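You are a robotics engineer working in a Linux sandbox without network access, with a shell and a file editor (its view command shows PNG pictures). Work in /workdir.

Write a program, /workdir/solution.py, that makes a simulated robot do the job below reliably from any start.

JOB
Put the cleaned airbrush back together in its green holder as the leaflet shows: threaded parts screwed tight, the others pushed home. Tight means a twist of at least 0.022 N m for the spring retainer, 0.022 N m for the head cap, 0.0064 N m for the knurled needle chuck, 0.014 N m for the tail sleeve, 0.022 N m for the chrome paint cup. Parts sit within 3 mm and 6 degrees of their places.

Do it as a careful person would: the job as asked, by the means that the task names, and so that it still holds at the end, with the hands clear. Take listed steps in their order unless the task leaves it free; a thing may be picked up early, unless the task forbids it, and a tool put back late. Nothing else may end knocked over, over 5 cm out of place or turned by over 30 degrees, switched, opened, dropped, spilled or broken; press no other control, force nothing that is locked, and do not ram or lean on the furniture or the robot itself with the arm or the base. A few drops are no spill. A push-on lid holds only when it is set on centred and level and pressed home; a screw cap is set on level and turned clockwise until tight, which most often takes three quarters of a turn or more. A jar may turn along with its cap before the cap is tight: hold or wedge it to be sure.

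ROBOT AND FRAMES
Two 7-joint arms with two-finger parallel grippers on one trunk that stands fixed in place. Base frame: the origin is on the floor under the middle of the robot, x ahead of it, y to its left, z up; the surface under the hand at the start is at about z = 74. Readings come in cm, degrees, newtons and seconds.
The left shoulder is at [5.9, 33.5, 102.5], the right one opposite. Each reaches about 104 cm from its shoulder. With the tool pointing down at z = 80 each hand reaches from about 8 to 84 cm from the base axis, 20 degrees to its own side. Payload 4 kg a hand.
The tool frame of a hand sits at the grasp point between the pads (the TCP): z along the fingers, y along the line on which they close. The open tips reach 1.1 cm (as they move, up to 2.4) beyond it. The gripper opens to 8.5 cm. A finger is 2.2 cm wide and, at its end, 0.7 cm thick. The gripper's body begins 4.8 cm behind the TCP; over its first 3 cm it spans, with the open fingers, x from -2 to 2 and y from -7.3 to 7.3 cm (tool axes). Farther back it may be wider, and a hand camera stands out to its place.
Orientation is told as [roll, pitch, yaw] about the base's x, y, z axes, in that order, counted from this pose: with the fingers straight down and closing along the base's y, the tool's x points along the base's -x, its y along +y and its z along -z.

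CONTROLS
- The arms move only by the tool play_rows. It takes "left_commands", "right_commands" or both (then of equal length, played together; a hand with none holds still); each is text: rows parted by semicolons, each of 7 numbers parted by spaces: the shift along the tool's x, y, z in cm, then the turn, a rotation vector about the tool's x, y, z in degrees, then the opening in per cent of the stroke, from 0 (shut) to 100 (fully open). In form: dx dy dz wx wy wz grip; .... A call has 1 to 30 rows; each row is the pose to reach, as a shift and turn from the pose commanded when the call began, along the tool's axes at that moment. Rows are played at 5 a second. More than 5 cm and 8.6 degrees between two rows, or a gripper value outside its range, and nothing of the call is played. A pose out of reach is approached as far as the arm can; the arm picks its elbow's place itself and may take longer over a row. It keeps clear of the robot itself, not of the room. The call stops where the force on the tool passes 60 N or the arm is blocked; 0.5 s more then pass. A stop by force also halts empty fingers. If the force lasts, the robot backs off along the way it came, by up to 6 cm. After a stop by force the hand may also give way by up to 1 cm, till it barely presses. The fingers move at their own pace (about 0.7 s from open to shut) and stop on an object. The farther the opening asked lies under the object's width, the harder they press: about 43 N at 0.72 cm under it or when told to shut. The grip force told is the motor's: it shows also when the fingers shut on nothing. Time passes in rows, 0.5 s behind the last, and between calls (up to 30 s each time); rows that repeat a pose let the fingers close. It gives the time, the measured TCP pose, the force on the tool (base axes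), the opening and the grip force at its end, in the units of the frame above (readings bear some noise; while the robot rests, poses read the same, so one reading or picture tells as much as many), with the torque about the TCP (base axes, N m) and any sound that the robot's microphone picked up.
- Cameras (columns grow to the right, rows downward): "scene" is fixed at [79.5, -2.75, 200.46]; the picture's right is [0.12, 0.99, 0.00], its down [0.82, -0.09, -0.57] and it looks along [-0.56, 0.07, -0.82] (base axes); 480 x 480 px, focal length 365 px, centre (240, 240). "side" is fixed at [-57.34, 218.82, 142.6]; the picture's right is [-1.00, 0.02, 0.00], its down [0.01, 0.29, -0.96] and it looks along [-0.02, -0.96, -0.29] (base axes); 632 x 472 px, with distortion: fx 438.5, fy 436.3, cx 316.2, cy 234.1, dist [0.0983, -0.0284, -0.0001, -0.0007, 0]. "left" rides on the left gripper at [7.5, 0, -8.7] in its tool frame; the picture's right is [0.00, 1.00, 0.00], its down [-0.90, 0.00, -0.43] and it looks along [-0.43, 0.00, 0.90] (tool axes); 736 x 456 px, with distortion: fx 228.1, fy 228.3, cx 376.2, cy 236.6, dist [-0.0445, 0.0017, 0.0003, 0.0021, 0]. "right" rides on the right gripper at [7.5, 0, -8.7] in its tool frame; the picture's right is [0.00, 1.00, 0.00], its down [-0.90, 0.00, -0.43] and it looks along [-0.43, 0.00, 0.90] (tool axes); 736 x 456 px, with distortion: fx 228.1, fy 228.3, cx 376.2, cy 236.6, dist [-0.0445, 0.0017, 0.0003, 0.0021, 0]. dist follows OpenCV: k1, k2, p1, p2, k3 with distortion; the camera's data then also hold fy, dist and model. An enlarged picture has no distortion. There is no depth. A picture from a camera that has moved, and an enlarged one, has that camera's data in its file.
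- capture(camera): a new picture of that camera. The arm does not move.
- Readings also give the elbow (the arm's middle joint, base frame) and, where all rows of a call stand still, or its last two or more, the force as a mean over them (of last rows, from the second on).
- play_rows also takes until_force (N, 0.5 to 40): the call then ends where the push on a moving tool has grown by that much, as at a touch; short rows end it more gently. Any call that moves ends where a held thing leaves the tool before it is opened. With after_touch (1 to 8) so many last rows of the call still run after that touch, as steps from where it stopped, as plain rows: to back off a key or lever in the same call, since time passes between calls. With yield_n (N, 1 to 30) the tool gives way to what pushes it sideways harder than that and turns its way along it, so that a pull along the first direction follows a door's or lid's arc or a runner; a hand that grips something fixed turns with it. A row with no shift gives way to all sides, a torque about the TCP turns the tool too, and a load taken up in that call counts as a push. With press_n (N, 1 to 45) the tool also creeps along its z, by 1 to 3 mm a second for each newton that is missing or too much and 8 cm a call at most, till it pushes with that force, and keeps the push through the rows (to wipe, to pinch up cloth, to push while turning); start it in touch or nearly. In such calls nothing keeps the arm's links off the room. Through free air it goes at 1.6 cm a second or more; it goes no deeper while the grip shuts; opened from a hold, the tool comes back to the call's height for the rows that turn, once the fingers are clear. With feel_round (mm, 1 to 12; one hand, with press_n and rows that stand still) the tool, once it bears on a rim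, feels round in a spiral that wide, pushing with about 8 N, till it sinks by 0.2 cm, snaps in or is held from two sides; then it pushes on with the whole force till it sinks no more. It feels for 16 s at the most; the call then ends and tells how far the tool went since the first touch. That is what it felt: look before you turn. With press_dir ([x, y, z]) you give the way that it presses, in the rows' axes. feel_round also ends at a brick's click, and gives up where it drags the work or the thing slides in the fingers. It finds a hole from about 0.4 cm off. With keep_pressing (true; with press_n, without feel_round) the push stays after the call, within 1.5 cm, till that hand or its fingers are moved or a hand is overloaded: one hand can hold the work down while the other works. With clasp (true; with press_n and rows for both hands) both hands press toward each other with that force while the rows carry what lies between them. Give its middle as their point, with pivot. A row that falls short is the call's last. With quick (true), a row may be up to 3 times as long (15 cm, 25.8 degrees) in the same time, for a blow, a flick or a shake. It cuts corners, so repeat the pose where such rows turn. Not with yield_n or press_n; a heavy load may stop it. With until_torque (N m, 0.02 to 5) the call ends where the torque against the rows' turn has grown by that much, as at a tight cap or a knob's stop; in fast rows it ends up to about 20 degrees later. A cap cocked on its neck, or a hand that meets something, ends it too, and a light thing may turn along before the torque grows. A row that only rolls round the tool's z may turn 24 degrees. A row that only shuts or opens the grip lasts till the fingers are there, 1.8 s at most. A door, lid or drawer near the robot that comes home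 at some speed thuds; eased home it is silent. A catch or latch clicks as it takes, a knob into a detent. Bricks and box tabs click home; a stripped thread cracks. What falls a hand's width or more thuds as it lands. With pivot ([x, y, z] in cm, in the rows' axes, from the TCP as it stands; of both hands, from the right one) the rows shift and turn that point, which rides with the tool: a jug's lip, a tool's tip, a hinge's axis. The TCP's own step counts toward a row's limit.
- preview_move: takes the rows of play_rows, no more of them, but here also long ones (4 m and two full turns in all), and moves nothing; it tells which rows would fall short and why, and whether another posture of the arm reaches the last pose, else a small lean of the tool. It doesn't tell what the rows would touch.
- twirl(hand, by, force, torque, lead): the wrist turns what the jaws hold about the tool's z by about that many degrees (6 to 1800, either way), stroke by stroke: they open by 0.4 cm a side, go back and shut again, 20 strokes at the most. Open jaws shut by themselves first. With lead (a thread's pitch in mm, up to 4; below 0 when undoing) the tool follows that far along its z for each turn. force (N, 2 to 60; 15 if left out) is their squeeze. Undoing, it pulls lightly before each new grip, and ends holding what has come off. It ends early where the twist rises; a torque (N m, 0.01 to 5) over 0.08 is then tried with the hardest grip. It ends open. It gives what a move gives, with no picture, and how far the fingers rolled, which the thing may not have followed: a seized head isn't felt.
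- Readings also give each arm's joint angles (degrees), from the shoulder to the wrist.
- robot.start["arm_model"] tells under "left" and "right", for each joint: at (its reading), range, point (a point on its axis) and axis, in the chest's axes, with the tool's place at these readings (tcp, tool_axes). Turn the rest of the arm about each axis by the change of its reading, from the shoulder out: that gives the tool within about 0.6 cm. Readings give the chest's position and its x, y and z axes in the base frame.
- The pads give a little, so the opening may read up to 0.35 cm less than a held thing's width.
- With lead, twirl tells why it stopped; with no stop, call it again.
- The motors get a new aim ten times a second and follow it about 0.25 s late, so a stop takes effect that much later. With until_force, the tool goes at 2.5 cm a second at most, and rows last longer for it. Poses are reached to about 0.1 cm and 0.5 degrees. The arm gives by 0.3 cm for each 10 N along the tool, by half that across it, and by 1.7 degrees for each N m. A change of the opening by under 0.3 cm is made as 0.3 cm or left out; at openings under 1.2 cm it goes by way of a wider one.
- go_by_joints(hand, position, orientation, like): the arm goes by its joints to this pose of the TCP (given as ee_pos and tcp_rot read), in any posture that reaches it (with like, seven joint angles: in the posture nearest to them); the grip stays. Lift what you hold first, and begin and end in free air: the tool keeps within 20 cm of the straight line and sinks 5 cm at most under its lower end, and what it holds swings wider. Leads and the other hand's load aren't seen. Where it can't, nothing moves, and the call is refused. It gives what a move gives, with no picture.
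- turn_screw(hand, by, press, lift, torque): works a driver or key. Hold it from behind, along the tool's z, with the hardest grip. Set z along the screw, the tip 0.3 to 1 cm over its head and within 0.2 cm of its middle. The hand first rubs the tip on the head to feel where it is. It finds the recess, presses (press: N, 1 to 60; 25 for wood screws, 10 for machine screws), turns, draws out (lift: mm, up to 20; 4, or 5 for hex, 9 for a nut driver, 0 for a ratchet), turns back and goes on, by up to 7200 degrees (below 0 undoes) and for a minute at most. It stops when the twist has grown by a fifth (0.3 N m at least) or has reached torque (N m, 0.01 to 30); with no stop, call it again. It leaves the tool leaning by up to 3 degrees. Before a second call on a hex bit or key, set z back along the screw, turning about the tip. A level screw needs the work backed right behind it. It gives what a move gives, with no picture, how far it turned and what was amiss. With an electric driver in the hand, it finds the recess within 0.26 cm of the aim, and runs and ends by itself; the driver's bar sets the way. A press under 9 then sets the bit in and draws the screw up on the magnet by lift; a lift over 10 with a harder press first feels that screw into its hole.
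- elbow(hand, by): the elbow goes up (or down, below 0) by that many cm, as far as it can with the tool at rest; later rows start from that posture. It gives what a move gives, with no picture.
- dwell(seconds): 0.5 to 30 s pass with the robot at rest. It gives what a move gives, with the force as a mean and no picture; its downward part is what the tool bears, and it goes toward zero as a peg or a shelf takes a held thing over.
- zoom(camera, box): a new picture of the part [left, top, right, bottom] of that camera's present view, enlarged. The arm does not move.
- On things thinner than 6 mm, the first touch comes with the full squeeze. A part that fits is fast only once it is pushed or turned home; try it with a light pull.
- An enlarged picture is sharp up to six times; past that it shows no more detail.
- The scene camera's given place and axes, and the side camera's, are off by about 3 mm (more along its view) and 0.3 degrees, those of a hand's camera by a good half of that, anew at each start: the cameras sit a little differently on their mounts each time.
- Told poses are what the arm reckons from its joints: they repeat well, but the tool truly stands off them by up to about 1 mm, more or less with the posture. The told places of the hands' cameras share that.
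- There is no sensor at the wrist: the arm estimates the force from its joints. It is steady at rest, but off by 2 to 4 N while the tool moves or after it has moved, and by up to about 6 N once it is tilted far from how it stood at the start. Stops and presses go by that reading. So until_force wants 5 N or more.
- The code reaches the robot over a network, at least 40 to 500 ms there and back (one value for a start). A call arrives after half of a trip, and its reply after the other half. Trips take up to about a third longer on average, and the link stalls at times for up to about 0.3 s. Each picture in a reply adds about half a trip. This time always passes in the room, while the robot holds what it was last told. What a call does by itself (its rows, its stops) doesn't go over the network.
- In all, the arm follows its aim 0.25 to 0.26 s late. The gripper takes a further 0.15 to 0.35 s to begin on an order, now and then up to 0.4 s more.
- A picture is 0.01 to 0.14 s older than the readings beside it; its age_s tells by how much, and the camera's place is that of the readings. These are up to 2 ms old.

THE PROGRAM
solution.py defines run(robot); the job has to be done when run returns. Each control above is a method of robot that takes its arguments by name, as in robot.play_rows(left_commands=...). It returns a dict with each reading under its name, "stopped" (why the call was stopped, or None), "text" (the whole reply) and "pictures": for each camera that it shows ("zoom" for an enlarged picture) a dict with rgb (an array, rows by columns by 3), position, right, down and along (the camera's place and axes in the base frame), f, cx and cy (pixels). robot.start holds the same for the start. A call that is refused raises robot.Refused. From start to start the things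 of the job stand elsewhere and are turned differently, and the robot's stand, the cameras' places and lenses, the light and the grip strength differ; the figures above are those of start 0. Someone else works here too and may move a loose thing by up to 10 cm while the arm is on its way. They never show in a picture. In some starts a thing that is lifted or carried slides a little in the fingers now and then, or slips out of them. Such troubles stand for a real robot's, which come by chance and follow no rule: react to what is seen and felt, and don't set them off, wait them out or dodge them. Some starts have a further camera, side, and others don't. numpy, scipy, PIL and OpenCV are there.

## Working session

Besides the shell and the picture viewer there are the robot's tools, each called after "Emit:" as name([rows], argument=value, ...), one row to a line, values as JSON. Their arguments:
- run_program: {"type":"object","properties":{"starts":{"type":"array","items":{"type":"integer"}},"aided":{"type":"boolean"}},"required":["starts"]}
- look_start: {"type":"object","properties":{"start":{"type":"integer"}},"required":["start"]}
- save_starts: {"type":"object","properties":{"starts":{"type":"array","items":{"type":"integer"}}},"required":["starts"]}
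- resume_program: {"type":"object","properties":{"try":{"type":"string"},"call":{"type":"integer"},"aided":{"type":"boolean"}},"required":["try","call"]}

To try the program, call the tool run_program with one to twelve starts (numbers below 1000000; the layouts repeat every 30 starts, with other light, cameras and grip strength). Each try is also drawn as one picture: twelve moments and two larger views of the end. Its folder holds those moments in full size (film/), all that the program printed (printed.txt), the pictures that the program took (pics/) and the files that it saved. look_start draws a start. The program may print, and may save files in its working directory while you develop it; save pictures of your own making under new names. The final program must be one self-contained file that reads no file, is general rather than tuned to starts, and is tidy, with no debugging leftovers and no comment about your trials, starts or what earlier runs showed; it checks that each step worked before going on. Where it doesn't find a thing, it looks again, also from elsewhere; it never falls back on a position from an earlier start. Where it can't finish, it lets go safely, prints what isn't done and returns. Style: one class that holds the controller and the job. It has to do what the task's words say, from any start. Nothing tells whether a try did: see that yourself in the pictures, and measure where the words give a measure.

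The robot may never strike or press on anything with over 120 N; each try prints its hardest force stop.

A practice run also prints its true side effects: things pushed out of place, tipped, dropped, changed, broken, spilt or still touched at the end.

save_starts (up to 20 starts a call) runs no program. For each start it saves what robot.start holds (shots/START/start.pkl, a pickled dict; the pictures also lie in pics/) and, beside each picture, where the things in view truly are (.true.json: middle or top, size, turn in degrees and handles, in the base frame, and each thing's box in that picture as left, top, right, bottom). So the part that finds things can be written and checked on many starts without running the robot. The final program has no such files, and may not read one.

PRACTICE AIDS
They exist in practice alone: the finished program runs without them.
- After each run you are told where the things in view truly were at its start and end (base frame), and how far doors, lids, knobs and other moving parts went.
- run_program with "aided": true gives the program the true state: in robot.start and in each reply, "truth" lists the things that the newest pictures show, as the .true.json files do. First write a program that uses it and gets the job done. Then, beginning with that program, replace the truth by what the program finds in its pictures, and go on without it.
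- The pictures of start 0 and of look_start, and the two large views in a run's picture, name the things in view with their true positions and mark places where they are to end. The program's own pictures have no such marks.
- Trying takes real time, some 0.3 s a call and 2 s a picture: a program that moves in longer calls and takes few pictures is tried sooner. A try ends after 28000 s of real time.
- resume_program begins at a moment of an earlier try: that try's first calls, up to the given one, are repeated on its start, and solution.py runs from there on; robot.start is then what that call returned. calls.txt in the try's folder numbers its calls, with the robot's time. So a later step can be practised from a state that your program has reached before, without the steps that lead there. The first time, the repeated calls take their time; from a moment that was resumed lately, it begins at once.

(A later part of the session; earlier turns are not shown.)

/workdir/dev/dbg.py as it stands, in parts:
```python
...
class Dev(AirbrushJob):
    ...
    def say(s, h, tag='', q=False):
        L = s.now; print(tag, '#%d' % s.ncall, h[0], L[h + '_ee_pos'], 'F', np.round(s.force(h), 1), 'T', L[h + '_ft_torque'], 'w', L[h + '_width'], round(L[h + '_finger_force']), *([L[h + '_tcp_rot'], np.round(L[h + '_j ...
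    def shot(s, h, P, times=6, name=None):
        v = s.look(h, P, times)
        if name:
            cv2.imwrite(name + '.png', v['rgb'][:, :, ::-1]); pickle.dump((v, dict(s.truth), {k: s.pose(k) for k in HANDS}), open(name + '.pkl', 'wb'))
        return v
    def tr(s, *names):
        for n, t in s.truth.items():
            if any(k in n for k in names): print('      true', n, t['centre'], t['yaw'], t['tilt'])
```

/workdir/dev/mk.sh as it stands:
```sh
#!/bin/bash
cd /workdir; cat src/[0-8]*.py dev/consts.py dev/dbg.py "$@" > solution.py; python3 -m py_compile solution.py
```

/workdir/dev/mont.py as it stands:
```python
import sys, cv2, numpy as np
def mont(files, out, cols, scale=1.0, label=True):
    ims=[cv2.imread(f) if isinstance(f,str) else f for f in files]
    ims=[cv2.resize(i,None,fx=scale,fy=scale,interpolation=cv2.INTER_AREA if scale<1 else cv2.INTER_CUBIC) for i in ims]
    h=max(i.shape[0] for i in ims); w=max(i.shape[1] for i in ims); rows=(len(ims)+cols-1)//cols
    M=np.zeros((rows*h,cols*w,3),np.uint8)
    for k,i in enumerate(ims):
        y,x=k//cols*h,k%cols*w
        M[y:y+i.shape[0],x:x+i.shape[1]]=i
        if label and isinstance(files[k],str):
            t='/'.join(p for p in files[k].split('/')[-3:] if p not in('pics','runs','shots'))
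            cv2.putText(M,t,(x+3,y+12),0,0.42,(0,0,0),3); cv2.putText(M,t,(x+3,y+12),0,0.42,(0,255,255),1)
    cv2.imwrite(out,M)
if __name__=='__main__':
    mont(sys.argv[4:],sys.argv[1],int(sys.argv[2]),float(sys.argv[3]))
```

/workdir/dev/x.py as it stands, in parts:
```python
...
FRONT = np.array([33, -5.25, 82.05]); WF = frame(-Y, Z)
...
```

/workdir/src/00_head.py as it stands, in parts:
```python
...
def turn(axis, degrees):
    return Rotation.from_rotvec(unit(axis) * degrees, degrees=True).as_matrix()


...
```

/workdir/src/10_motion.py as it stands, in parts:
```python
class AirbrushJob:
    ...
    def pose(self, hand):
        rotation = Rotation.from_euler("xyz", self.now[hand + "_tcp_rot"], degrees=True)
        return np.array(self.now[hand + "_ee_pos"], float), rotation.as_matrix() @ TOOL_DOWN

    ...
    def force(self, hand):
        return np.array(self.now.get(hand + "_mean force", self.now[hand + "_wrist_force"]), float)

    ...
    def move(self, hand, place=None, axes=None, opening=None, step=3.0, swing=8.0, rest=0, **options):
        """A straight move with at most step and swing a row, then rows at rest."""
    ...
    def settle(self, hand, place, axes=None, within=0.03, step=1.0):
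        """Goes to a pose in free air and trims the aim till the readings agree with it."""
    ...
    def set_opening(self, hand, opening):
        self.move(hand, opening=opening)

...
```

View /workdir/v/a.png

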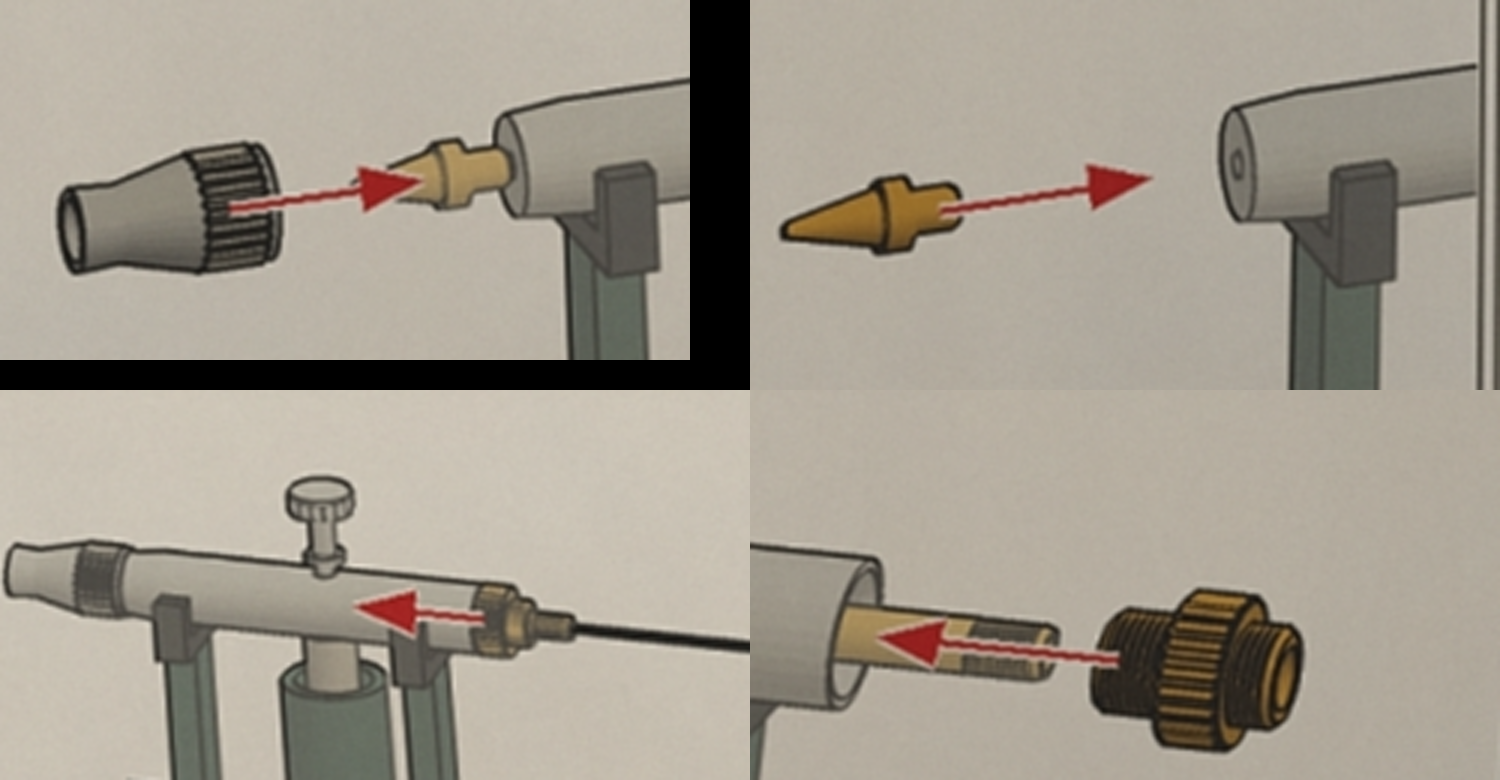

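```bash
cd /workdir; cat > dev/e1.py <<'E'
def run(robot):
    j = Dev(robot); j.opening = {L: 0.3, R: 0}
    P = np.array([32.93, -2.0, 82.06])
    j.settle(L, P, WF, within=0.02); j.say(L, 'start'); f0 = j.force(L)[1]
    j.move(L, j.aim[L][0] - Y * 0.75, step=0.1, rest=2); j.say(L, 'in'); j.tr('nozzle', 'barrel')
    for a in (15, -15, 15, -15, 0):
        j.move(L, None, turn(Y, a) @ WF, swing=10, rest=1 if a else 3)
    j.say(L, 'rolled'); j.shot(R, FRONT, 6, 'a0')
    j.move(L, j.pose(L)[0], rest=1); j.set_opening(L, 1.6); j.shot(R, FRONT, 6, 'a1')
    j.move(L, j.aim[L][0] + Y * 2.0, step=0.5); j.set_opening(L, 0); j.shot(R, FRONT, 6, 'a2'); j.tr('nozzle', 'barrel')
    j.settle(L, [32.93 + 0.3, -0.9, 82.06], WF); j.say(L, 'ready'); f0 = j.force(L)[1]
    for k in range(12):
        j.move(L, j.aim[L][0] - Y * 0.15, step=0.1, rest=2); j.say(L, 'in %d' % k); j.tr('nozzle')
        if k % 2: j.shot(R, FRONT, 6, 'b%d' % (k // 2))
        if j.sounds or j.force(L)[1] - f0 > 22: break
    j.tr('nozzle', 'barrel')
    j.shot(R, FRONT, 6, 'z')
E
dev/mk.sh dev/x.py dev/e1.py
```

```text
(no output)
```

Emit:
resume_program(try="runs/028_start7", call=505, aided=true)

```text
start 7: the program ran to its end; ended at 1046 s after 46 calls; force stops 0; side effects: ab body is still touched; ab trigger is still touched; ab nozzle is still touched; picture: runs/035_start7/film.png
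truly, at the start (base frame, cm): airbrush holder middle [43.0, -11.5, 78.5], turned -90.0 degrees; bare airbrush barrel middle [32.7, -11.8, 75.5], turned 0.0 degrees; return spring middle [46.5, -23.0, 77.0], turned -90.0 degrees; trigger button middle [32.5, -23.0, 77.1], turned -90.0 degrees; needle tube middle [39.5, -23.0, 77.1], turned -90.0 degrees; spring retainer middle [32.5, -30.0, 76.9], turned -90.0 degrees; brass nozzle middle [36.0, 0.0, 77.3], turned -90.0 degrees; head cap middle [44.0, 0.0, 77.2], turned -90.0 degrees; long needle middle [39.5, -36.9, 80.8], turned -90.0 degrees; knurled needle chuck middle [39.5, -30.0, 77.1], turned -90.0 degrees; tail sleeve middle [46.5, -30.0, 77.7], turned -90.0 degrees; chrome paint cup middle [41.3, 6.8, 76.0], turned 75.0 degrees; paint cup lid middle [53.5, -14.4, 75.8], turned -143.0 degrees; airbrush board middle [42.0, -11.5, 76.7], turned -90.0 degrees; airbrush leaflet middle [70.2, -2.8, 87.3], turned -98.0 degrees; orange t-shirt middle [67.3, -65.2, 77.6], its own corners (two of the hem, then the upper outer ends) [[67.8, -73.1, 74.5], [66.9, -65.9, 74.5], [77.1, -60.2, 74.5], [59.6, -70.7, 74.5]], the middle of its top edge [69.6, -56.8, 74.9], 21% lying open
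truly, at the end (base frame, cm): airbrush holder middle [32.8, -10.1, 78.5], turned -90.0 degrees; bare airbrush barrel middle [32.7, -9.7, 80.7], turned -141.0 degrees; trigger button middle [32.7, -10.2, 83.3], turned -90.0 degrees; needle tube middle [32.7, -12.8, 82.1], turned 72.0 degrees; spring retainer middle [32.7, -13.4, 82.0], turned 11.0 degrees; brass nozzle middle [33.0, -4.9, 82.0], turned 79.0 degrees; head cap middle [43.9, 0.0, 77.2], turned -90.0 degrees; knurled needle chuck middle [39.4, -30.0, 77.1], turned -90.0 degrees; tail sleeve middle [46.4, -30.0, 77.7], turned -90.0 degrees; chrome paint cup middle [41.2, 6.8, 76.1], turned 77.0 degrees; paint cup lid middle [53.4, -14.5, 75.8], turned -143.0 degrees; airbrush board middle [41.9, -11.5, 76.7], turned -90.0 degrees; airbrush leaflet middle [70.2, -2.8, 87.3], turned -98.0 degrees
start #8 l [32.95, -2.0, 82.08] F [3.6 6.4 1.5] T [0.67, -0.03, -0.69] w 0.68 39
in #9 l [32.91, -2.54, 82.04] F [ 1.5 13.1  2.8] T [0.5, 0.02, -0.48] w 0.68 40
      true bare airbrush barrel [32.9, -9.5, 80.6] 179.0 90
      true brass nozzle [32.9, -4.4, 82.1] -118.0 90
rolled #14 l [32.92, -2.6, 82.04] F [2.6 8.6 1.3] T [0.39, -0.03, -0.67] w 0.68 40
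      true bare airbrush barrel [32.9, -9.4, 80.6] 179.0 90
      true brass nozzle [32.9, -4.5, 82.1] -152.0 90
ready #27 l [33.22, -0.89, 82.04] F [3.6 5.7 0.6] T [0.25, -0.04, -0.66] w 0.0 36
in 0 #28 l [33.31, -1.02, 82.02] F [ 3.8  6.8 -0.3] T [0.16, 0.02, -0.75] w 0.0 36
      true brass nozzle [32.9, -4.4, 82.1] -153.0 90
in 1 #29 l [33.32, -1.18, 82.01] F [3.6 8.4 1.3] T [0.43, -0.01, -0.8] w 0.0 36
      true brass nozzle [32.9, -4.5, 82.1] -165.0 90
in 2 #31 l [33.32, -1.25, 82.0] F [ 3.8 10.6  1.5] T [0.5, -0.06, -0.89] w 0.0 35
      true brass nozzle [32.9, -4.5, 82.1] -175.0 90
in 3 #32 l [33.34, -1.28, 82.04] F [ 2.8 12.1  1.2] T [0.49, -0.05, -0.73] w 0.0 36
      true brass nozzle [32.9, -4.5, 82.1] -100.0 88
in 4 #34 l [33.39, -1.31, 82.02] F [ 3.5 15.4  2.3] T [0.56, -0.1, -0.77] w 0.0 36
      true brass nozzle [32.9, -4.5, 82.1] -127.0 90
in 5 #35 l [33.39, -1.38, 81.97] F [ 3.8 17.3  1.7] T [0.52, -0.1, -0.74] w 0.0 35
      true brass nozzle [32.9, -4.6, 82.0] 96.0 92
in 6 #37 l [33.43, -1.43, 81.97] F [ 4.1 19.9  1. ] T [0.5, -0.09, -0.74] w 0.0 35
      true brass nozzle [32.9, -4.6, 82.1] 92.0 92
in 7 #38 l [33.48, -1.47, 81.97] F [ 4.6 19.9  1.4] T [0.58, -0.08, -0.77] w 0.0 35
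      true brass nozzle [32.9, -4.6, 82.1] 91.0 93
in 8 #40 l [33.5, -1.63, 81.94] F [ 5.7 19.8  0. ] T [0.48, -0.07, -0.9] w 0.0 35
      true brass nozzle [32.9, -4.7, 82.0] 89.0 94
in 9 #41 l [33.66, -1.73, 81.92] F [ 8.2 21.6 -0.6] T [0.38, 0.0, -0.9] w 0.0 35
      true brass nozzle [33.0, -4.8, 82.0] 86.0 95
in 10 #43 l [33.71, -1.85, 81.87] F [ 7.2 22.5 -0.7] T [0.35, 0.03, -0.65] w 0.0 35
      true brass nozzle [33.0, -4.9, 82.0] 80.0 96
in 11 #44 l [33.72, -1.9, 81.89] F [ 7.6 23.5 -1.3] T [0.39, 0.01, -0.66] w 0.0 35
      true brass nozzle [33.0, -4.9, 82.0] 79.0 96
      true bare airbrush barrel [32.7, -9.7, 80.7] -142.0 91
      true brass nozzle [33.0, -4.9, 82.0] 79.0 96
```

```bash
cd /workdir; python3 - <<'E'
import cv2,sys,glob
sys.path.insert(0,'dev')
from mont import mont
ims=[cv2.imread(f)[:,230:520] for f in sorted(glob.glob('runs/035_start7/[abz]*.png'))]
mont(ims,'v/a.png',5,0.9)
E
```

```text
(no output)
```

View /workdir/v/a.png

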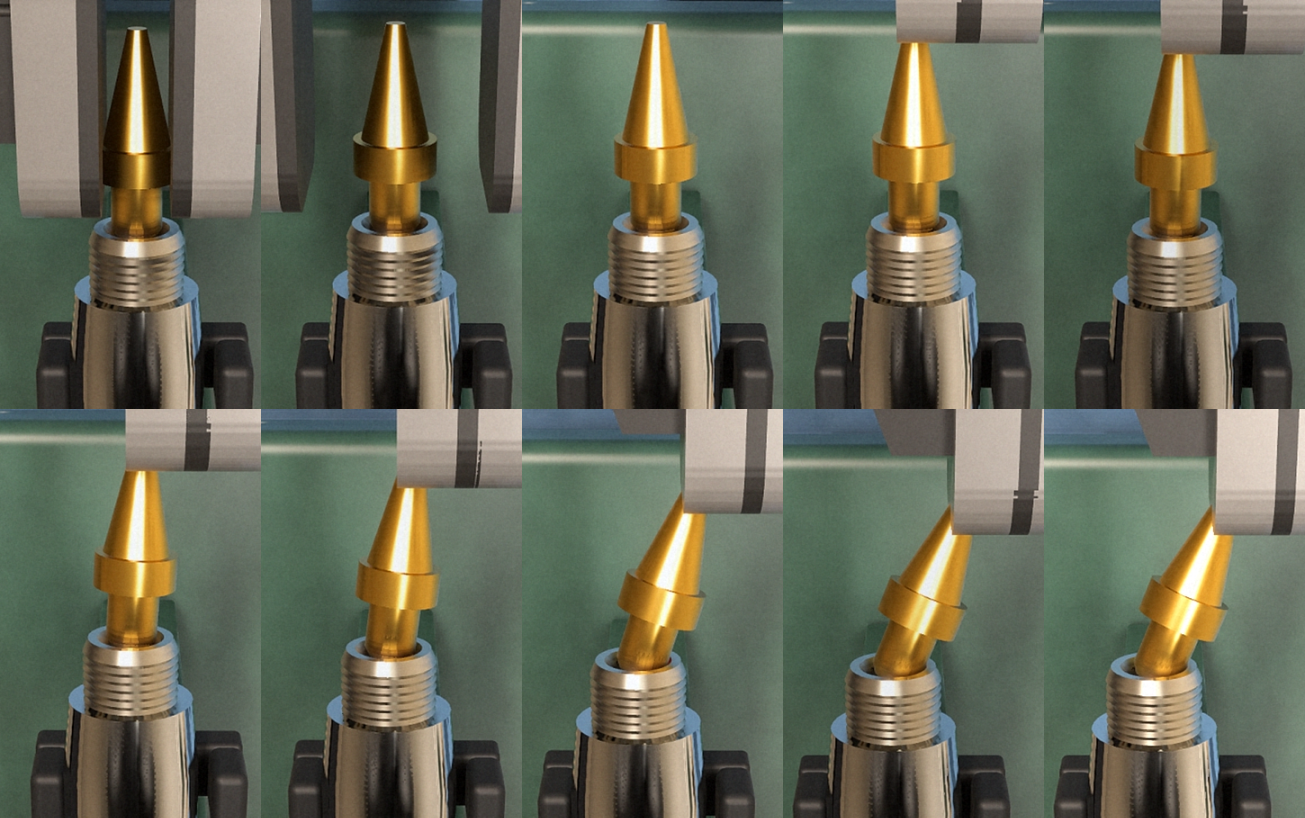

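```bash
cd /workdir; cat > dev/e1.py <<'E'
def run(robot):
    j = Dev(robot); j.opening = {L: 0.3, R: 0}
    j.move(L, j.aim[L][0] - Y * 0.6, step=0.3, rest=2); j.say(L, 'in')
    for k in range(8):
        for a in (10, -10, 10, -10, 0):
            j.move(L, None, turn(Y, a) @ WF, swing=10, rest=0 if a else 3)
        j.say(L, 'rolled'); j.say(R, '  '); j.tr('nozzle')
        j.shot(R, FRONT - Y * 0.5, 6, 'a%d' % k)
        if j.sounds: break
        j.move(L, j.aim[L][0] - Y * 0.12, step=0.1, rest=2); j.say(L, 'in %d' % k)
        if j.sounds: break
    j.tr('nozzle', 'barrel')
    j.move(L, j.pose(L)[0] + Y * 0.2, rest=1); j.set_opening(L, 1.6); j.move(L, j.aim[L][0] + Y * 2.0, step=0.5); j.shot(R, FRONT - Y * 0.5, 6, 'z'); j.tr('nozzle', 'barrel')
E
dev/mk.sh dev/x.py dev/e1.py
```

```text
(no output)
```

Emit:
resume_program(try="runs/033_start7", call=550, aided=true)

```text
start 7: the program ran to its end; ended at 1140 s after 61 calls; force stops 0; side effects: ab body is still touched; picture: runs/036_start7/film.png
truly, at the start (base frame, cm): airbrush holder middle [43.0, -11.5, 78.5], turned -90.0 degrees; bare airbrush barrel middle [32.7, -11.8, 75.5], turned 0.0 degrees; return spring middle [46.5, -23.0, 77.0], turned -90.0 degrees; trigger button middle [32.5, -23.0, 77.1], turned -90.0 degrees; needle tube middle [39.5, -23.0, 77.1], turned -90.0 degrees; spring retainer middle [32.5, -30.0, 76.9], turned -90.0 degrees; brass nozzle middle [36.0, 0.0, 77.3], turned -90.0 degrees; head cap middle [44.0, 0.0, 77.2], turned -90.0 degrees; long needle middle [39.5, -36.9, 80.8], turned -90.0 degrees; knurled needle chuck middle [39.5, -30.0, 77.1], turned -90.0 degrees; tail sleeve middle [46.5, -30.0, 77.7], turned -90.0 degrees;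 chrome paint cup middle [41.3, 6.8, 76.0], turned 75.0 degrees; paint cup lid middle [53.5, -14.4, 75.8], turned -143.0 degrees; airbrush board middle [42.0, -11.5, 76.7], turned -90.0 degrees; airbrush leaflet middle [70.2, -2.8, 87.3], turned -98.0 degrees; orange t-shirt middle [67.3, -65.2, 77.6], its own corners (two of the hem, then the upper outer ends) [[67.8, -73.1, 74.5], [66.9, -65.9, 74.5], [77.1, -60.2, 74.5], [59.6, -70.7, 74.5]], the middle of its top edge [69.6, -56.8, 74.9], 21% lying open
truly, at the end (base frame, cm): airbrush holder middle [33.0, -10.7, 78.8], turned -90.0 degrees; bare airbrush barrel middle [33.0, -10.1, 80.8], turned 97.0 degrees; trigger button middle [32.9, -10.5, 83.5], turned -91.0 degrees; needle tube middle [32.9, -13.2, 82.4], turned -95.0 degrees; spring retainer middle [32.9, -13.8, 82.4], turned -41.0 degrees; brass nozzle middle [33.0, -5.4, 82.0], turned 106.0 degrees; head cap middle [43.9, -0.3, 77.2], turned -90.0 degrees; knurled needle chuck middle [39.5, -30.3, 77.1], turned -90.0 degrees; tail sleeve middle [46.5, -30.3, 77.7], turned -90.0 degrees; chrome paint cup middle [41.2, 6.5, 76.1], turned 78.0 degrees; paint cup lid middle [53.4, -14.8, 75.8], turned -143.0 degrees; airbrush board middle [41.9, -11.8, 76.7], turned -90.0 degrees; airbrush leaflet middle [70.2, -2.8, 87.3], turned -98.0 degrees
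 [33.1, -5.5, 82.0] 99.0 92
in 0 #8 l [33.05, -3.77, 81.99] F [-1.5 32.2  3. ] T [0.34, -0.06, -0.83] w 0.68 40
rolled #13 l [33.04, -3.8, 82.0] F [-1.2 31.3  4.3] T [0.52, -0.04, -0.87] w 0.68 39
   #13 r [33.22, -10.02, 83.95] F [  4.  -15.6   2. ] T [-0.5, -0.28, 0.03] w 1.27 44
      true brass nozzle [33.1, -5.5, 82.0] 113.0 91
in 1 #15 l [33.04, -3.81, 82.0] F [-1.1 33.7  4.8] T [0.48, -0.05, -0.88] w 0.68 39
rolled #20 l [33.07, -3.85, 82.0] F [-1.6 33.6  3.2] T [0.22, -0.16, -0.73] w 0.68 40
   #20 r [33.22, -10.07, 83.94] F [  4.  -16.6   2.1] T [-0.53, -0.3, 0.02] w 1.27 44
      true brass nozzle [33.1, -5.6, 82.0] 115.0 92
in 2 #22 l [33.07, -3.86, 82.0] F [-1.7 36.1  3.7] T [0.22, -0.13, -0.73] w 0.68 39
rolled #27 l [33.09, -3.92, 81.98] F [-2.4 33.9  3.4] T [0.21, -0.02, -0.85] w 0.68 39
   #27 r [33.23, -10.11, 83.94] F [  4.1 -17.7   2.3] T [-0.47, -0.28, 0.04] w 1.27 44
      true brass nozzle [33.1, -5.6, 82.0] 111.0 92
in 3 #29 l [33.09, -3.93, 81.98] F [-2.4 36.6  3.4] T [0.2, -0.03, -0.82] w 0.68 39
rolled #34 l [33.09, -3.98, 81.99] F [-1.5 36.1  3.8] T [0.4, -0.04, -0.86] w 0.68 40
   #34 r [33.24, -10.16, 83.94] F [  4.4 -18.8   2.4] T [-0.55, -0.29, 0.03] w 1.27 44
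      true brass nozzle [33.1, -5.7, 82.0] 117.0 92
in 4 #36 l [33.09, -4.0, 81.99] F [-1.7 38.4  4.2] T [0.38, -0.04, -0.83] w 0.68 39
rolled #41 l [33.09, -4.03, 81.98] F [-2.4 38.   4.6] T [0.44, -0.03, -0.73] w 0.68 39
   #41 r [33.25, -10.22, 83.93] F [  4.5 -20.1   2.6] T [-0.54, -0.28, 0.0] w 1.27 44
      true brass nozzle [33.1, -5.7, 82.0] 108.0 92
in 5 #43 l [33.09, -4.05, 81.98] F [-2.6 40.2  5.2] T [0.41, -0.02, -0.74] w 0.68 40
rolled #48 l [33.11, -4.1, 81.93] F [-2.9 37.8  4.1] T [0.27, -0.12, -0.76] w 0.68 39
   #48 r [33.25, -10.28, 83.94] F [  4.6 -21.2   2.8] T [-0.59, -0.26, 0.02] w 1.27 44
      true brass nozzle [33.1, -5.8, 82.0] 95.0 92
in 6 #50 l [33.11, -4.12, 81.94] F [-3.2 40.   4.4] T [0.31, -0.14, -0.76] w 0.68 39
rolled #55 l [33.14, -4.15, 81.95] F [-1.5 41.1  5. ] T [0.45, -0.06, -1.03] w 0.68 40
   #55 r [33.27, -10.36, 83.95] F [  4.8 -22.4   2.9] T [-0.61, -0.29, 0.01] w 1.27 44
      true brass nozzle [33.1, -5.9, 82.0] 109.0 93
in 7 #57 l [33.14, -4.18, 81.96] F [-1.4 43.2  4.7] T [0.5, -0.06, -1.02] w 0.68 39
      true bare airbrush barrel [33.0, -10.6, 80.6] -32.0 90
      true brass nozzle [33.1, -5.9, 82.0] 109.0 93
      true bare airbrush barrel [33.0, -10.1, 80.8] 97.0 87
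      true brass nozzle [33.0, -5.4, 82.0] 105.0 95
```

```bash
cd /workdir; python3 - <<'E'
import cv2,sys,glob
sys.path.insert(0,'dev')
from mont import mont
ims=[cv2.imread(f)[:,230:520] for f in sorted(glob.glob('runs/036_start7/[abz]*.png'))]
mont(ims,'v/a.png',5,0.9)
E
```

```text
(no output)
```

View /workdir/v/a.png

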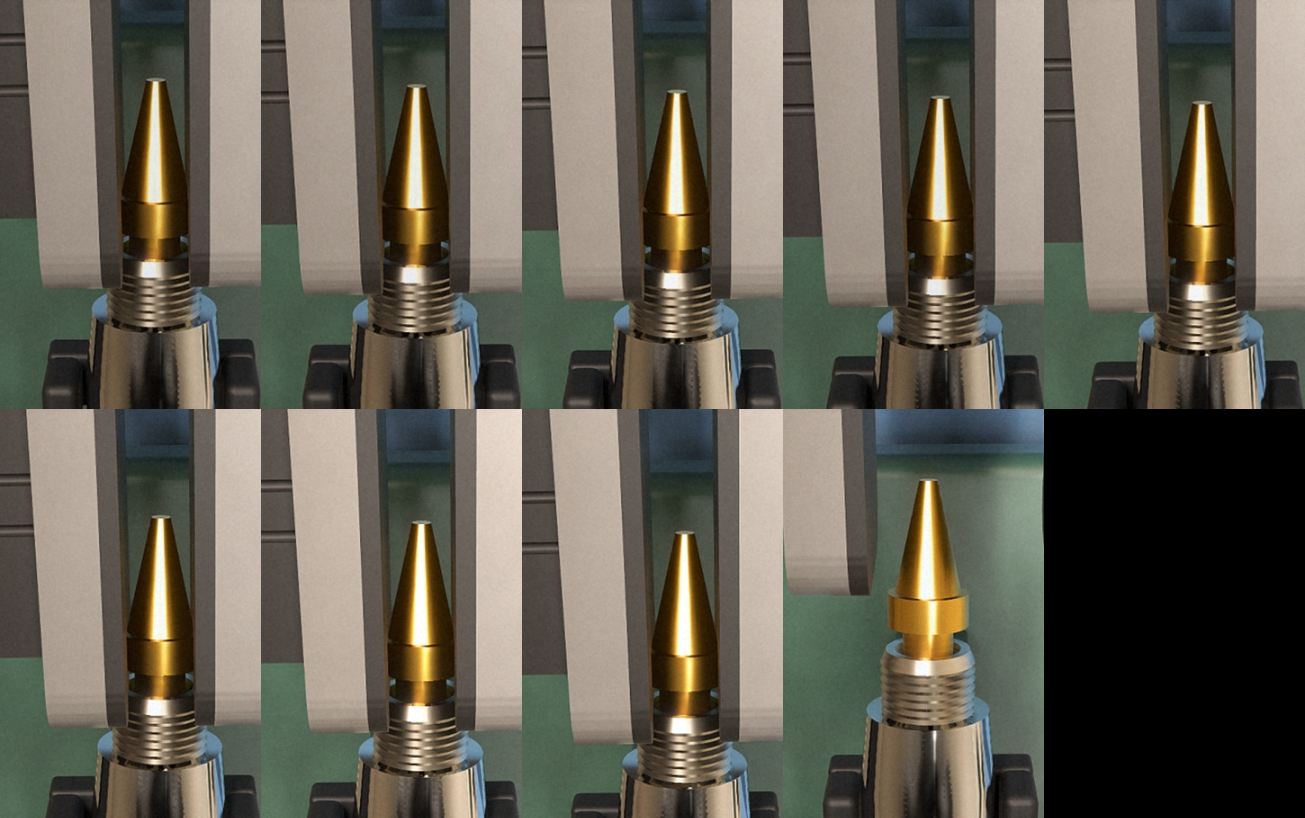

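```bash
cd /workdir; tail -22 runs/008_start7/printed.txt | cut -c1-170; echo ---; tail -32 runs/009_start7/printed.txt | cut -c1-170; ls runs/028_start7 runs/030_start7 runs/031_start7 | tr '\n' ' '
```

```text
dz 0.6 t 46.0 left [42.04, -10.78, 82.7] [0.9, 79.8, -179.2] F [2.92, 3.5, -0.18] T [-0.08, 0.28, -0.61] w 7.6 43.8
dz 0.4 t 47.3 left [42.05, -10.77, 82.49] [0.9, 79.8, -179.2] F [2.87, 4.71, -1.21] T [-0.05, 0.16, -0.85] w 7.6 43.4
dz 0.2 t 48.9 left [42.05, -10.79, 82.27] [1.0, 79.8, -179.1] F [3.01, 4.11, -1.12] T [0.02, 0.07, -0.73] w 7.6 43.6
dz 0.0 t 50.5 left [42.04, -10.79, 82.26] [1.6, 79.9, -178.4] F [1.58, 5.09, 2.68] T [0.01, -0.07, -0.78] w 7.6 43.4
dz -0.2 t 52.0 left [42.04, -10.79, 82.26] [1.9, 80.0, -178.1] F [1.13, 5.49, 4.68] T [0.01, -0.04, -0.79] w 7.6 43.6
dz -0.4 t 53.6 left [42.03, -10.79, 82.26] [2.2, 80.2, -177.9] F [0.09, 6.33, 9.32] T [0.07, -0.05, -0.81] w 7.6 44.1
dz -0.6 t 55.0 left [42.05, -10.8, 82.25] [2.2, 80.4, -177.7] F [-0.57, 6.68, 12.69] T [0.14, -0.08, -0.75] w 7.6 43.4
dz -0.8 t 56.6 left [42.1, -10.8, 82.24] [2.2, 80.5, -177.7] F [-0.48, 6.66, 14.78] T [0.15, -0.12, -0.73] w 7.6 43.5
dz -1.0 t 58.2 left [42.1, -10.8, 82.23] [2.4, 80.8, -177.5] F [-0.07, 6.7, 18.07] T [0.18, -0.15, -0.77] w 7.6 43.7
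dz -1.2 t 59.8 left [42.1, -10.82, 82.2] [3.2, 81.0, -176.7] F [-0.89, 7.23, 21.25] T [0.16, -0.21, -0.77] w 7.6 43.5
      true airbrush holder [43.0, -11.5, 78.5] -90.0 0 [74.9, 82.2]
      true bare airbrush barrel [43.1, -11.1, 80.6] 75.0 90 [78.6, 82.7]
dz -0.4 t 62.2 left [42.11, -10.84, 82.21] [2.0, 80.6, -177.9] F [2.16, 5.48, 8.18] T [-0.04, -0.16, -0.89] w 7.6 43.9
dz 0.0 t 64.1 left [42.12, -10.84, 82.22] [0.9, 80.4, -179.0] F [3.66, 4.67, 2.73] T [-0.03, -0.16, -0.92] w 7.6 44.6
dz 0.2 t 65.6 left [42.05, -10.83, 82.23] [0.1, 80.2, -179.8] F [3.43, 4.93, 0.1] T [0.0, -0.08, -0.91] w 7.6 44.2
dz 0.4 t 67.2 left [42.06, -10.78, 82.46] [-0.1, 80.1, 179.9] F [3.48, 3.91, -2.89] T [0.01, -0.09, -0.69] w 7.6 44.0
dz 0.6 t 68.6 left [42.05, -10.79, 82.65] [-0.1, 80.1, 180.0] F [3.47, 3.55, -1.84] T [0.05, 0.16, -0.71] w 7.6 43.7
dz 0.8 t 70.2 left [42.07, -10.8, 82.86] [-0.1, 80.1, 180.0] F [3.02, 3.53, -1.86] T [0.12, -0.01, -0.64] w 7.6 43.8
dz 1.0 t 71.8 left [42.05, -10.77, 83.07] [-0.1, 80.1, 180.0] F [3.53, 4.25, -1.71] T [0.12, -0.04, -0.78] w 7.6 43.8
dz 1.3 t 73.4 left [42.05, -10.78, 83.38] [0.0, 80.1, -180.0] F [2.6, 4.27, -1.04] T [0.13, 0.02, -0.68] w 7.6 43.9
      true airbrush holder [43.0, -11.5, 78.5] -90.0 0 [74.9, 82.2]
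      true bare airbrush barrel [43.0, -11.0, 81.8] -30.0 90 [79.7, 83.8]
---
resumed t 64.1 left [42.14, -10.83, 82.24] [0.9, 80.4, -179.0] F [3.66, 4.67, 2.73] T [-0.03, -0.16, -0.92] w 7.6 43.8 q [87.2, 67.8, 6.6, 102.7, 92.6, 73.6, -170.7]
      true airbrush holder [43.0, -11.5, 78.5] -90.0 0 [74.9, 82.2]
      true bare airbrush barrel [43.0, -11.1, 80.6] 77.0 90 [78.6, 82.7]
   >> stopped in row 4 (right hand): the force on the tool changed by as much as was asked; the commanded pose now lies on the row's line, as far along as the tool got ST
touch t 82.5 right [43.09, -11.5, 85.35] [-0.1, 0.0, 0.1] F [-1.1, 1.0, 0.8] T [-0.19, -0.2, 0.0] w 0.0 33.4 q [75.0, 52.6, 78.0, 107.7, -55.8, 70.0, -157.4]
dz press t 85.5 right [43.13, -11.49, 85.34] [0.0, -0.2, 0.1] F [-2.92, -0.43, 14.52] T [-0.15, -0.22, -0.01] w 0.0 33.8
dz press t 88.5 right [43.14, -11.49, 85.33] [0.2, -0.2, 0.1] F [-5.93, -1.47, 28.96] T [-0.16, -0.14, 0.02] w 0.0 34.2
dz press t 91.5 right [43.14, -11.47, 85.29] [0.3, -0.2, 0.1] F [-9.14, -2.41, 43.35] T [-0.19, -0.01, 0.02] w 0.0 33.8
   >> right hand out of reach, approached as far as the arm can: row 5 (row 5: joint 6, 7 at its end (1 is at the shoulder); short by 0.1 cm and 3.0 degrees)
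   >> right hand out of reach, approached as far as the arm can: row 1 (row 1: joint 6, 7 at its end (1 is at the shoulder); short by 1.3 cm and 0.0 degrees)
   >> right hand out of reach, approached as far as the arm can: row 1 (row 1: joint 6, 7 at its end (1 is at the shoulder); short by 1.1 cm and 0.0 degrees)
   >> stops so far: 1, the hardest at 69 N | stopped in row 2 (right hand): the force on the tool passed its limit at 69 N (the readings are from after the stop); the com
   >> stops so far: 1, the hardest at 69 N
dz t 102.7 right [43.23, -10.47, 85.03] [2.7, -1.3, -33.8] F [-2.6, -3.8, 25.8] T [-0.39, -0.24, -0.2] w 2.64 5.0
   >> stops so far: 1, the hardest at 69 N
gripped t 104.7 right [43.46, -9.97, 85.23] [3.7, -1.2, -33.6] F [6.1, 6.41, 21.72] T [0.11, -0.45, -0.41] w 0.71 43.3 q [72.1, 90.3, 120.2, 109.5, -83.6, 117.6, -175.6]
   >> stops so far: 1, the hardest at 69 N
dz 84.0 t 106.0 right [43.45, -9.97, 85.23] [3.6, -1.3, -33.6] F [10.14, 8.14, 25.26] T [0.09, -0.47, -0.37] w 0.71 43.6
   >> stops so far: 1, the hardest at 69 N
dz 84.3 t 107.6 right [43.42, -9.97, 85.24] [3.6, -1.4, -33.6] F [10.43, 8.75, 21.28] T [0.08, -0.51, -0.38] w 0.71 43.2
   >> stops so far: 1, the hardest at 69 N
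dz 84.6 t 109.2 right [43.39, -9.96, 85.27] [3.4, -1.3, -33.6] F [8.87, 9.16, 15.5] T [0.04, -0.52, -0.36] w 0.71 43.4
   >> stops so far: 1, the hardest at 69 N
dz 85.0 t 111.0 right [43.21, -9.99, 85.31] [3.3, -1.1, -33.5] F [6.95, 10.38, 7.74] T [-0.13, -0.48, -0.15] w 0.71 43.8
      true airbrush holder [42.8, -11.5, 78.6] -90.0 1 [74.9, 82.4]
      true bare airbrush barrel [42.7, -11.1, 80.7] -177.0 90 [78.6, 82.8]
   >> stops so far: 1, the hardest at 69 N
   >> stops so far: 1, the hardest at 69 N
   >> stops so far: 1, the hardest at 69 N
   >> stops so far: 1, the hardest at 69 N
runs/028_start7: calls.txt film film.png held.pkl held.png nozzle_s.pkl nozzle_s.png nozzle_w.pkl nozzle_w.png pics printed.txt s-45.pkl s-45.png s0.pkl s0.png s45.pkl s45.png solution.py w-45.pkl w-45.png w45.pkl w45.png  runs/030_start7: calls.txt cap_held.pkl cap_held.png cap_in.pkl cap_in.png cap_pick.pkl cap_pick.png cap_s.pkl cap_s.png cap_w.pkl cap_w.png film film.png narrow.pkl narrow.png noz_free.pkl noz_free.png nozzle_in.pkl nozzle_in.png pics printed.txt solution.py  runs/031_start7: calls.txt film film.png nozzle_in.pkl nozzle_in.png pics printed.txt s-0.08_0.pkl s-0.08_0.png s0.06_0.pkl s0.06_0.png s0_-0.08.pkl s0_-0.08.png s0_0.08.pkl s0_0.08.png s0_0.pkl s0_0.png solution.py t-0.08_0.pkl t-0.08_0.png t0.06_0.pkl t0.06_0.png t0_-0.08.pkl t0_-0.08.png t0_0.08.pkl t0_0.08.png t0_0.pkl t0_0.png 
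```

```bash
cd /workdir; python3 - <<'E'
import cv2,sys,glob
sys.path.insert(0,'dev')
from mont import mont
ims=[cv2.imread(f'runs/028_start7/{n}.png')[100:400,220:520] for n in ('s0','w0','w45','held')]+[cv2.imread('runs/006_start7/noz_side.png')[80:380,220:520],cv2.imread('runs/005_start7/z_nozzle.png')[80:380,220:520]]
mont(ims,'v/a.png',3,1.6)
E
cat runs/030_start7/printed.txt | cut -c1-130 | head -30
```

```text
eased #1 l [32.95, -2.56, 82.02] F [ 1.1  9.3 -0.1] T [0.36, 0.07, -0.71] w 0.68 40
narrow #5 l [32.99, -1.74, 82.01] F [2.7 5.1 1.1] T [0.49, -0.09, -0.66] w 0.4 0
0.20 #7 l [33.0, -1.93, 82.01] F [3.1 6.1 1.5] T [0.53, 0.01, -0.67] w 0.4 5
0.40 #8 l [33.01, -1.97, 82.0] F [2.8 9.7 1.8] T [0.48, 0.0, -0.66] w 0.4 6
0.60 #9 l [32.99, -2.04, 81.95] F [ 3.4 11.2  1.1] T [0.54, -0.03, -0.71] w 0.43 6
0.80 #10 l [32.97, -2.2, 81.93] F [ 2.5 14.8  0.4] T [0.46, 0.01, -0.7] w 0.47 6
1.00 #11 l [32.94, -2.24, 81.95] F [ 1.5 17.3 -0.2] T [0.47, -0.01, -0.71] w 0.53 7
1.20 #12 l [33.03, -2.4, 81.93] F [ 1.8 18.3  0. ] T [0.45, 0.04, -0.69] w 0.59 8
1.40 #13 l [33.02, -2.48, 81.94] F [ 1.5 20.9  0.7] T [0.4, 0.05, -0.81] w 0.65 8
1.60 #14 l [33.05, -2.67, 81.89] F [ 2.2 22.   1.1] T [0.31, 0.04, -0.73] w 0.71 20
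      true brass nozzle [33.1, -4.8, 81.9] 83.0 101
      true bare airbrush barrel [32.9, -9.5, 80.6] 173.0 90
      true brass nozzle [33.0, -3.5, 82.0] 109.0 91
gripped #33 l [43.98, 0.01, 78.89] F [-0.1 -0.6 -0. ] T [0.3, 0.05, -0.07] w 1.15 44
lifted #34 l [44.01, 0.01, 81.95] F [0.  0.2 0.4] T [0.17, -0.09, -0.15] w 1.15 44
      true head cap [44.0, 0.0, 95.4] -90.0 0
in line #41 l [32.99, -0.85, 82.03] F [2.6 6.4 0.8] T [0.36, -0.12, -0.69] w 1.15 44
      true head cap [33.0, -2.5, 82.0] -65.0 90
0.25 #44 l [33.0, -1.04, 82.03] F [3.6 6.3 1. ] T [0.47, -0.14, -0.76] w 1.15 44
0.50 #45 l [32.98, -1.34, 82.03] F [2.8 7.1 0.2] T [0.39, -0.08, -0.68] w 1.15 43
0.75 #46 l [32.97, -1.54, 82.04] F [3.3 7.2 0.3] T [0.35, -0.04, -0.73] w 1.15 44
1.00 #47 l [33.01, -1.84, 82.02] F [3.4 5.8 0.6] T [0.41, 0.03, -0.82] w 1.15 44
1.25 #48 l [33.04, -2.03, 82.03] F [ 3.6  6.4 -0.2] T [0.39, -0.03, -0.84] w 1.15 44
1.50 #49 l [33.02, -2.28, 82.02] F [2.9 7.  0.1] T [0.41, -0.01, -0.81] w 1.15 44
1.75 #50 l [33.01, -2.59, 82.02] F [3.4 6.5 0.9] T [0.41, -0.05, -0.88] w 1.15 44
2.00 #51 l [33.02, -2.63, 82.02] F [ 3.  10.3  1.1] T [0.34, -0.04, -0.95] w 1.15 44
2.25 #52 l [33.07, -2.67, 82.02] F [ 1.8 15.7  0.5] T [0.35, -0.02, -0.85] w 1.15 44
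      true head cap [33.1, -4.3, 82.0] -59.0 90[ WARN:0@0.050] global loadsave.cpp:275 findDecoder imread_('runs/028_start7/w0.png'): can't open/read file: check file path/integrity
Traceback (most recent call last):
  File "<stdin>", line 4, in <module>
TypeError: 'NoneType' object is not subscriptable
```

View /workdir/v/a.png

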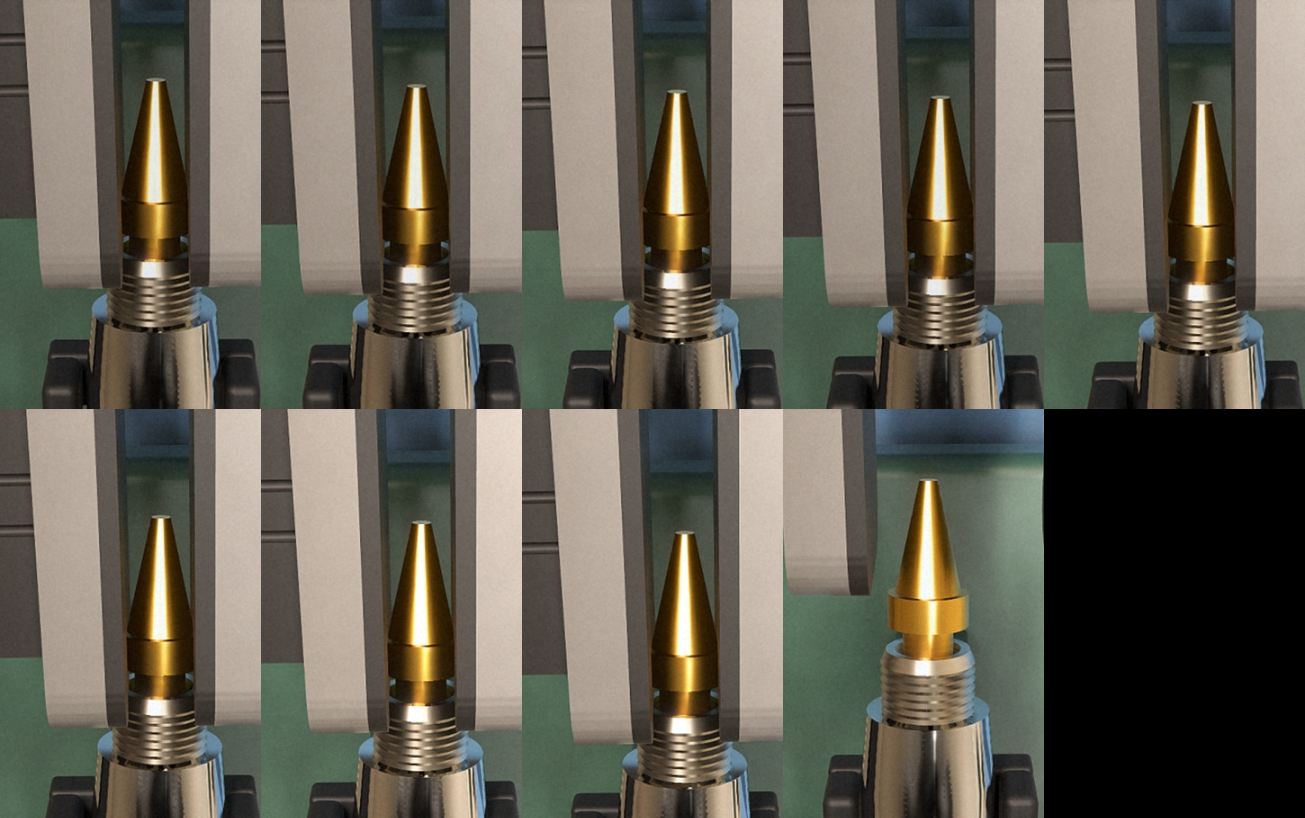

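```bash
cd /workdir; python3 - <<'E'
import cv2,sys,glob
sys.path.insert(0,'dev')
from mont import mont
ims=[cv2.imread(f'runs/028_start7/{n}.png')[100:400,220:520] for n in ('s0','nozzle_w','w45')]+[cv2.imread('runs/030_start7/noz_free.png')[100:400,220:520],cv2.imread('runs/006_start7/noz_side.png')[80:380,220:520],cv2.imread('runs/030_start7/cap_in.png')[80:380,220:520]]
mont(ims,'v/a.png',3,1.5)
E
```

```text
(no output)
```

View /workdir/v/a.png

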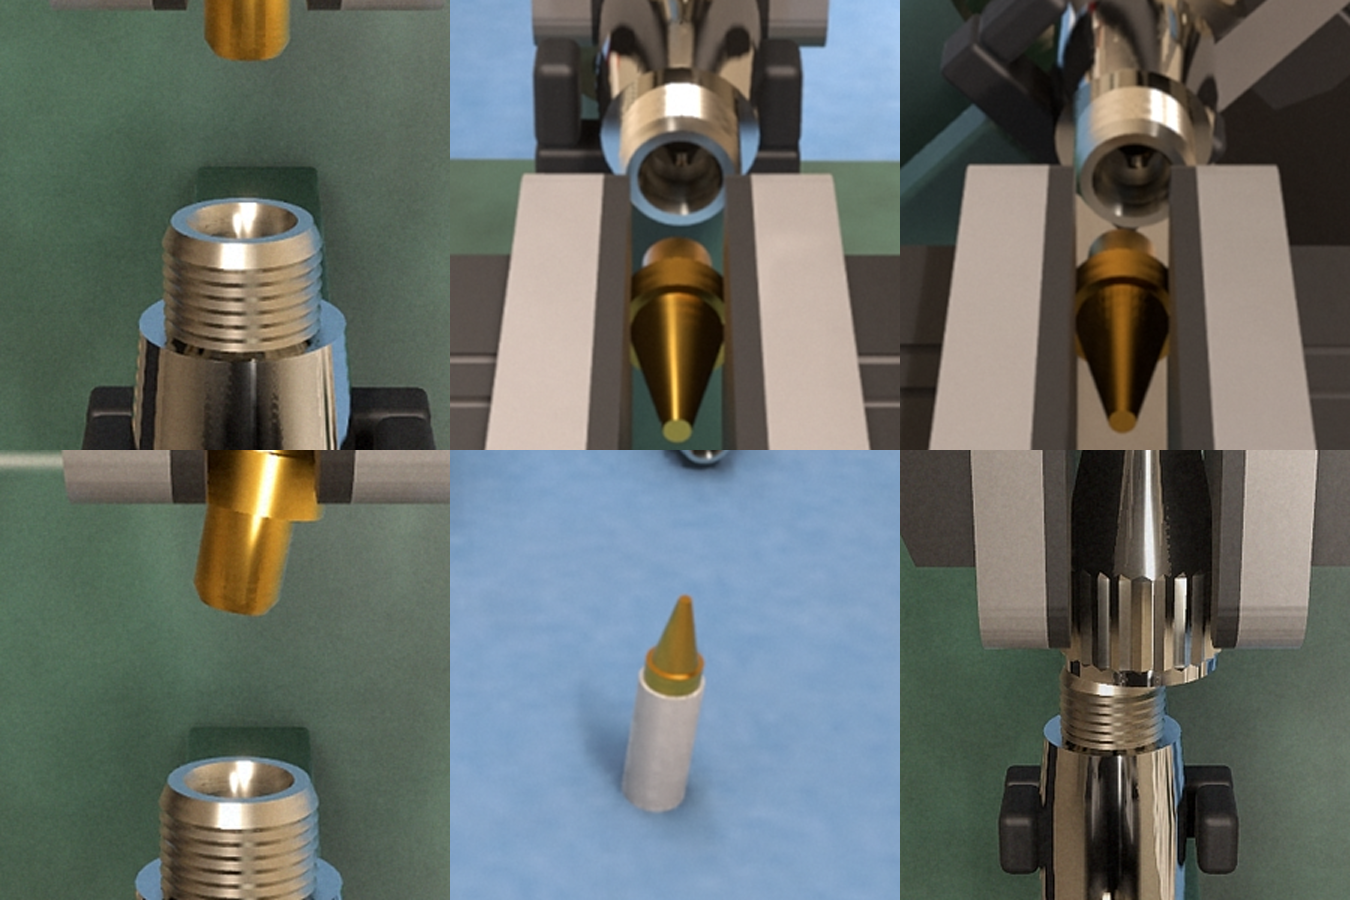

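```bash
cd /workdir; tail -2 runs/036_start7/calls.txt; cat > dev/e1.py <<'E'
def run(robot):
    j = Dev(robot); j.opening = {L: 1.6, R: 0}
    j.move(L, j.aim[L][0] + Y * 0.7); j.set_opening(L, 0)
    j.settle(L, [33.0 + 0.22, -1.7, 81.9], WF); j.say(L, 'ready'); f0 = j.force(L)[1]
    for k in range(16):
        j.move(L, j.aim[L][0] - Y * 0.15, step=0.1, rest=2); j.say(L, 'in %d' % k); j.tr('nozzle')
        if k % 2: j.shot(R, FRONT - Y * 0.7, 6, 'b%d' % (k // 2))
        if j.sounds or j.force(L)[1] - f0 > 30: break
    j.tr('nozzle', 'barrel')
    j.shot(R, FRONT - Y * 0.7, 6, 'z')
E
dev/mk.sh dev/x.py dev/e1.py
```

```text
610 1139.5 s play_rows
611 1139.9 s zoom
```

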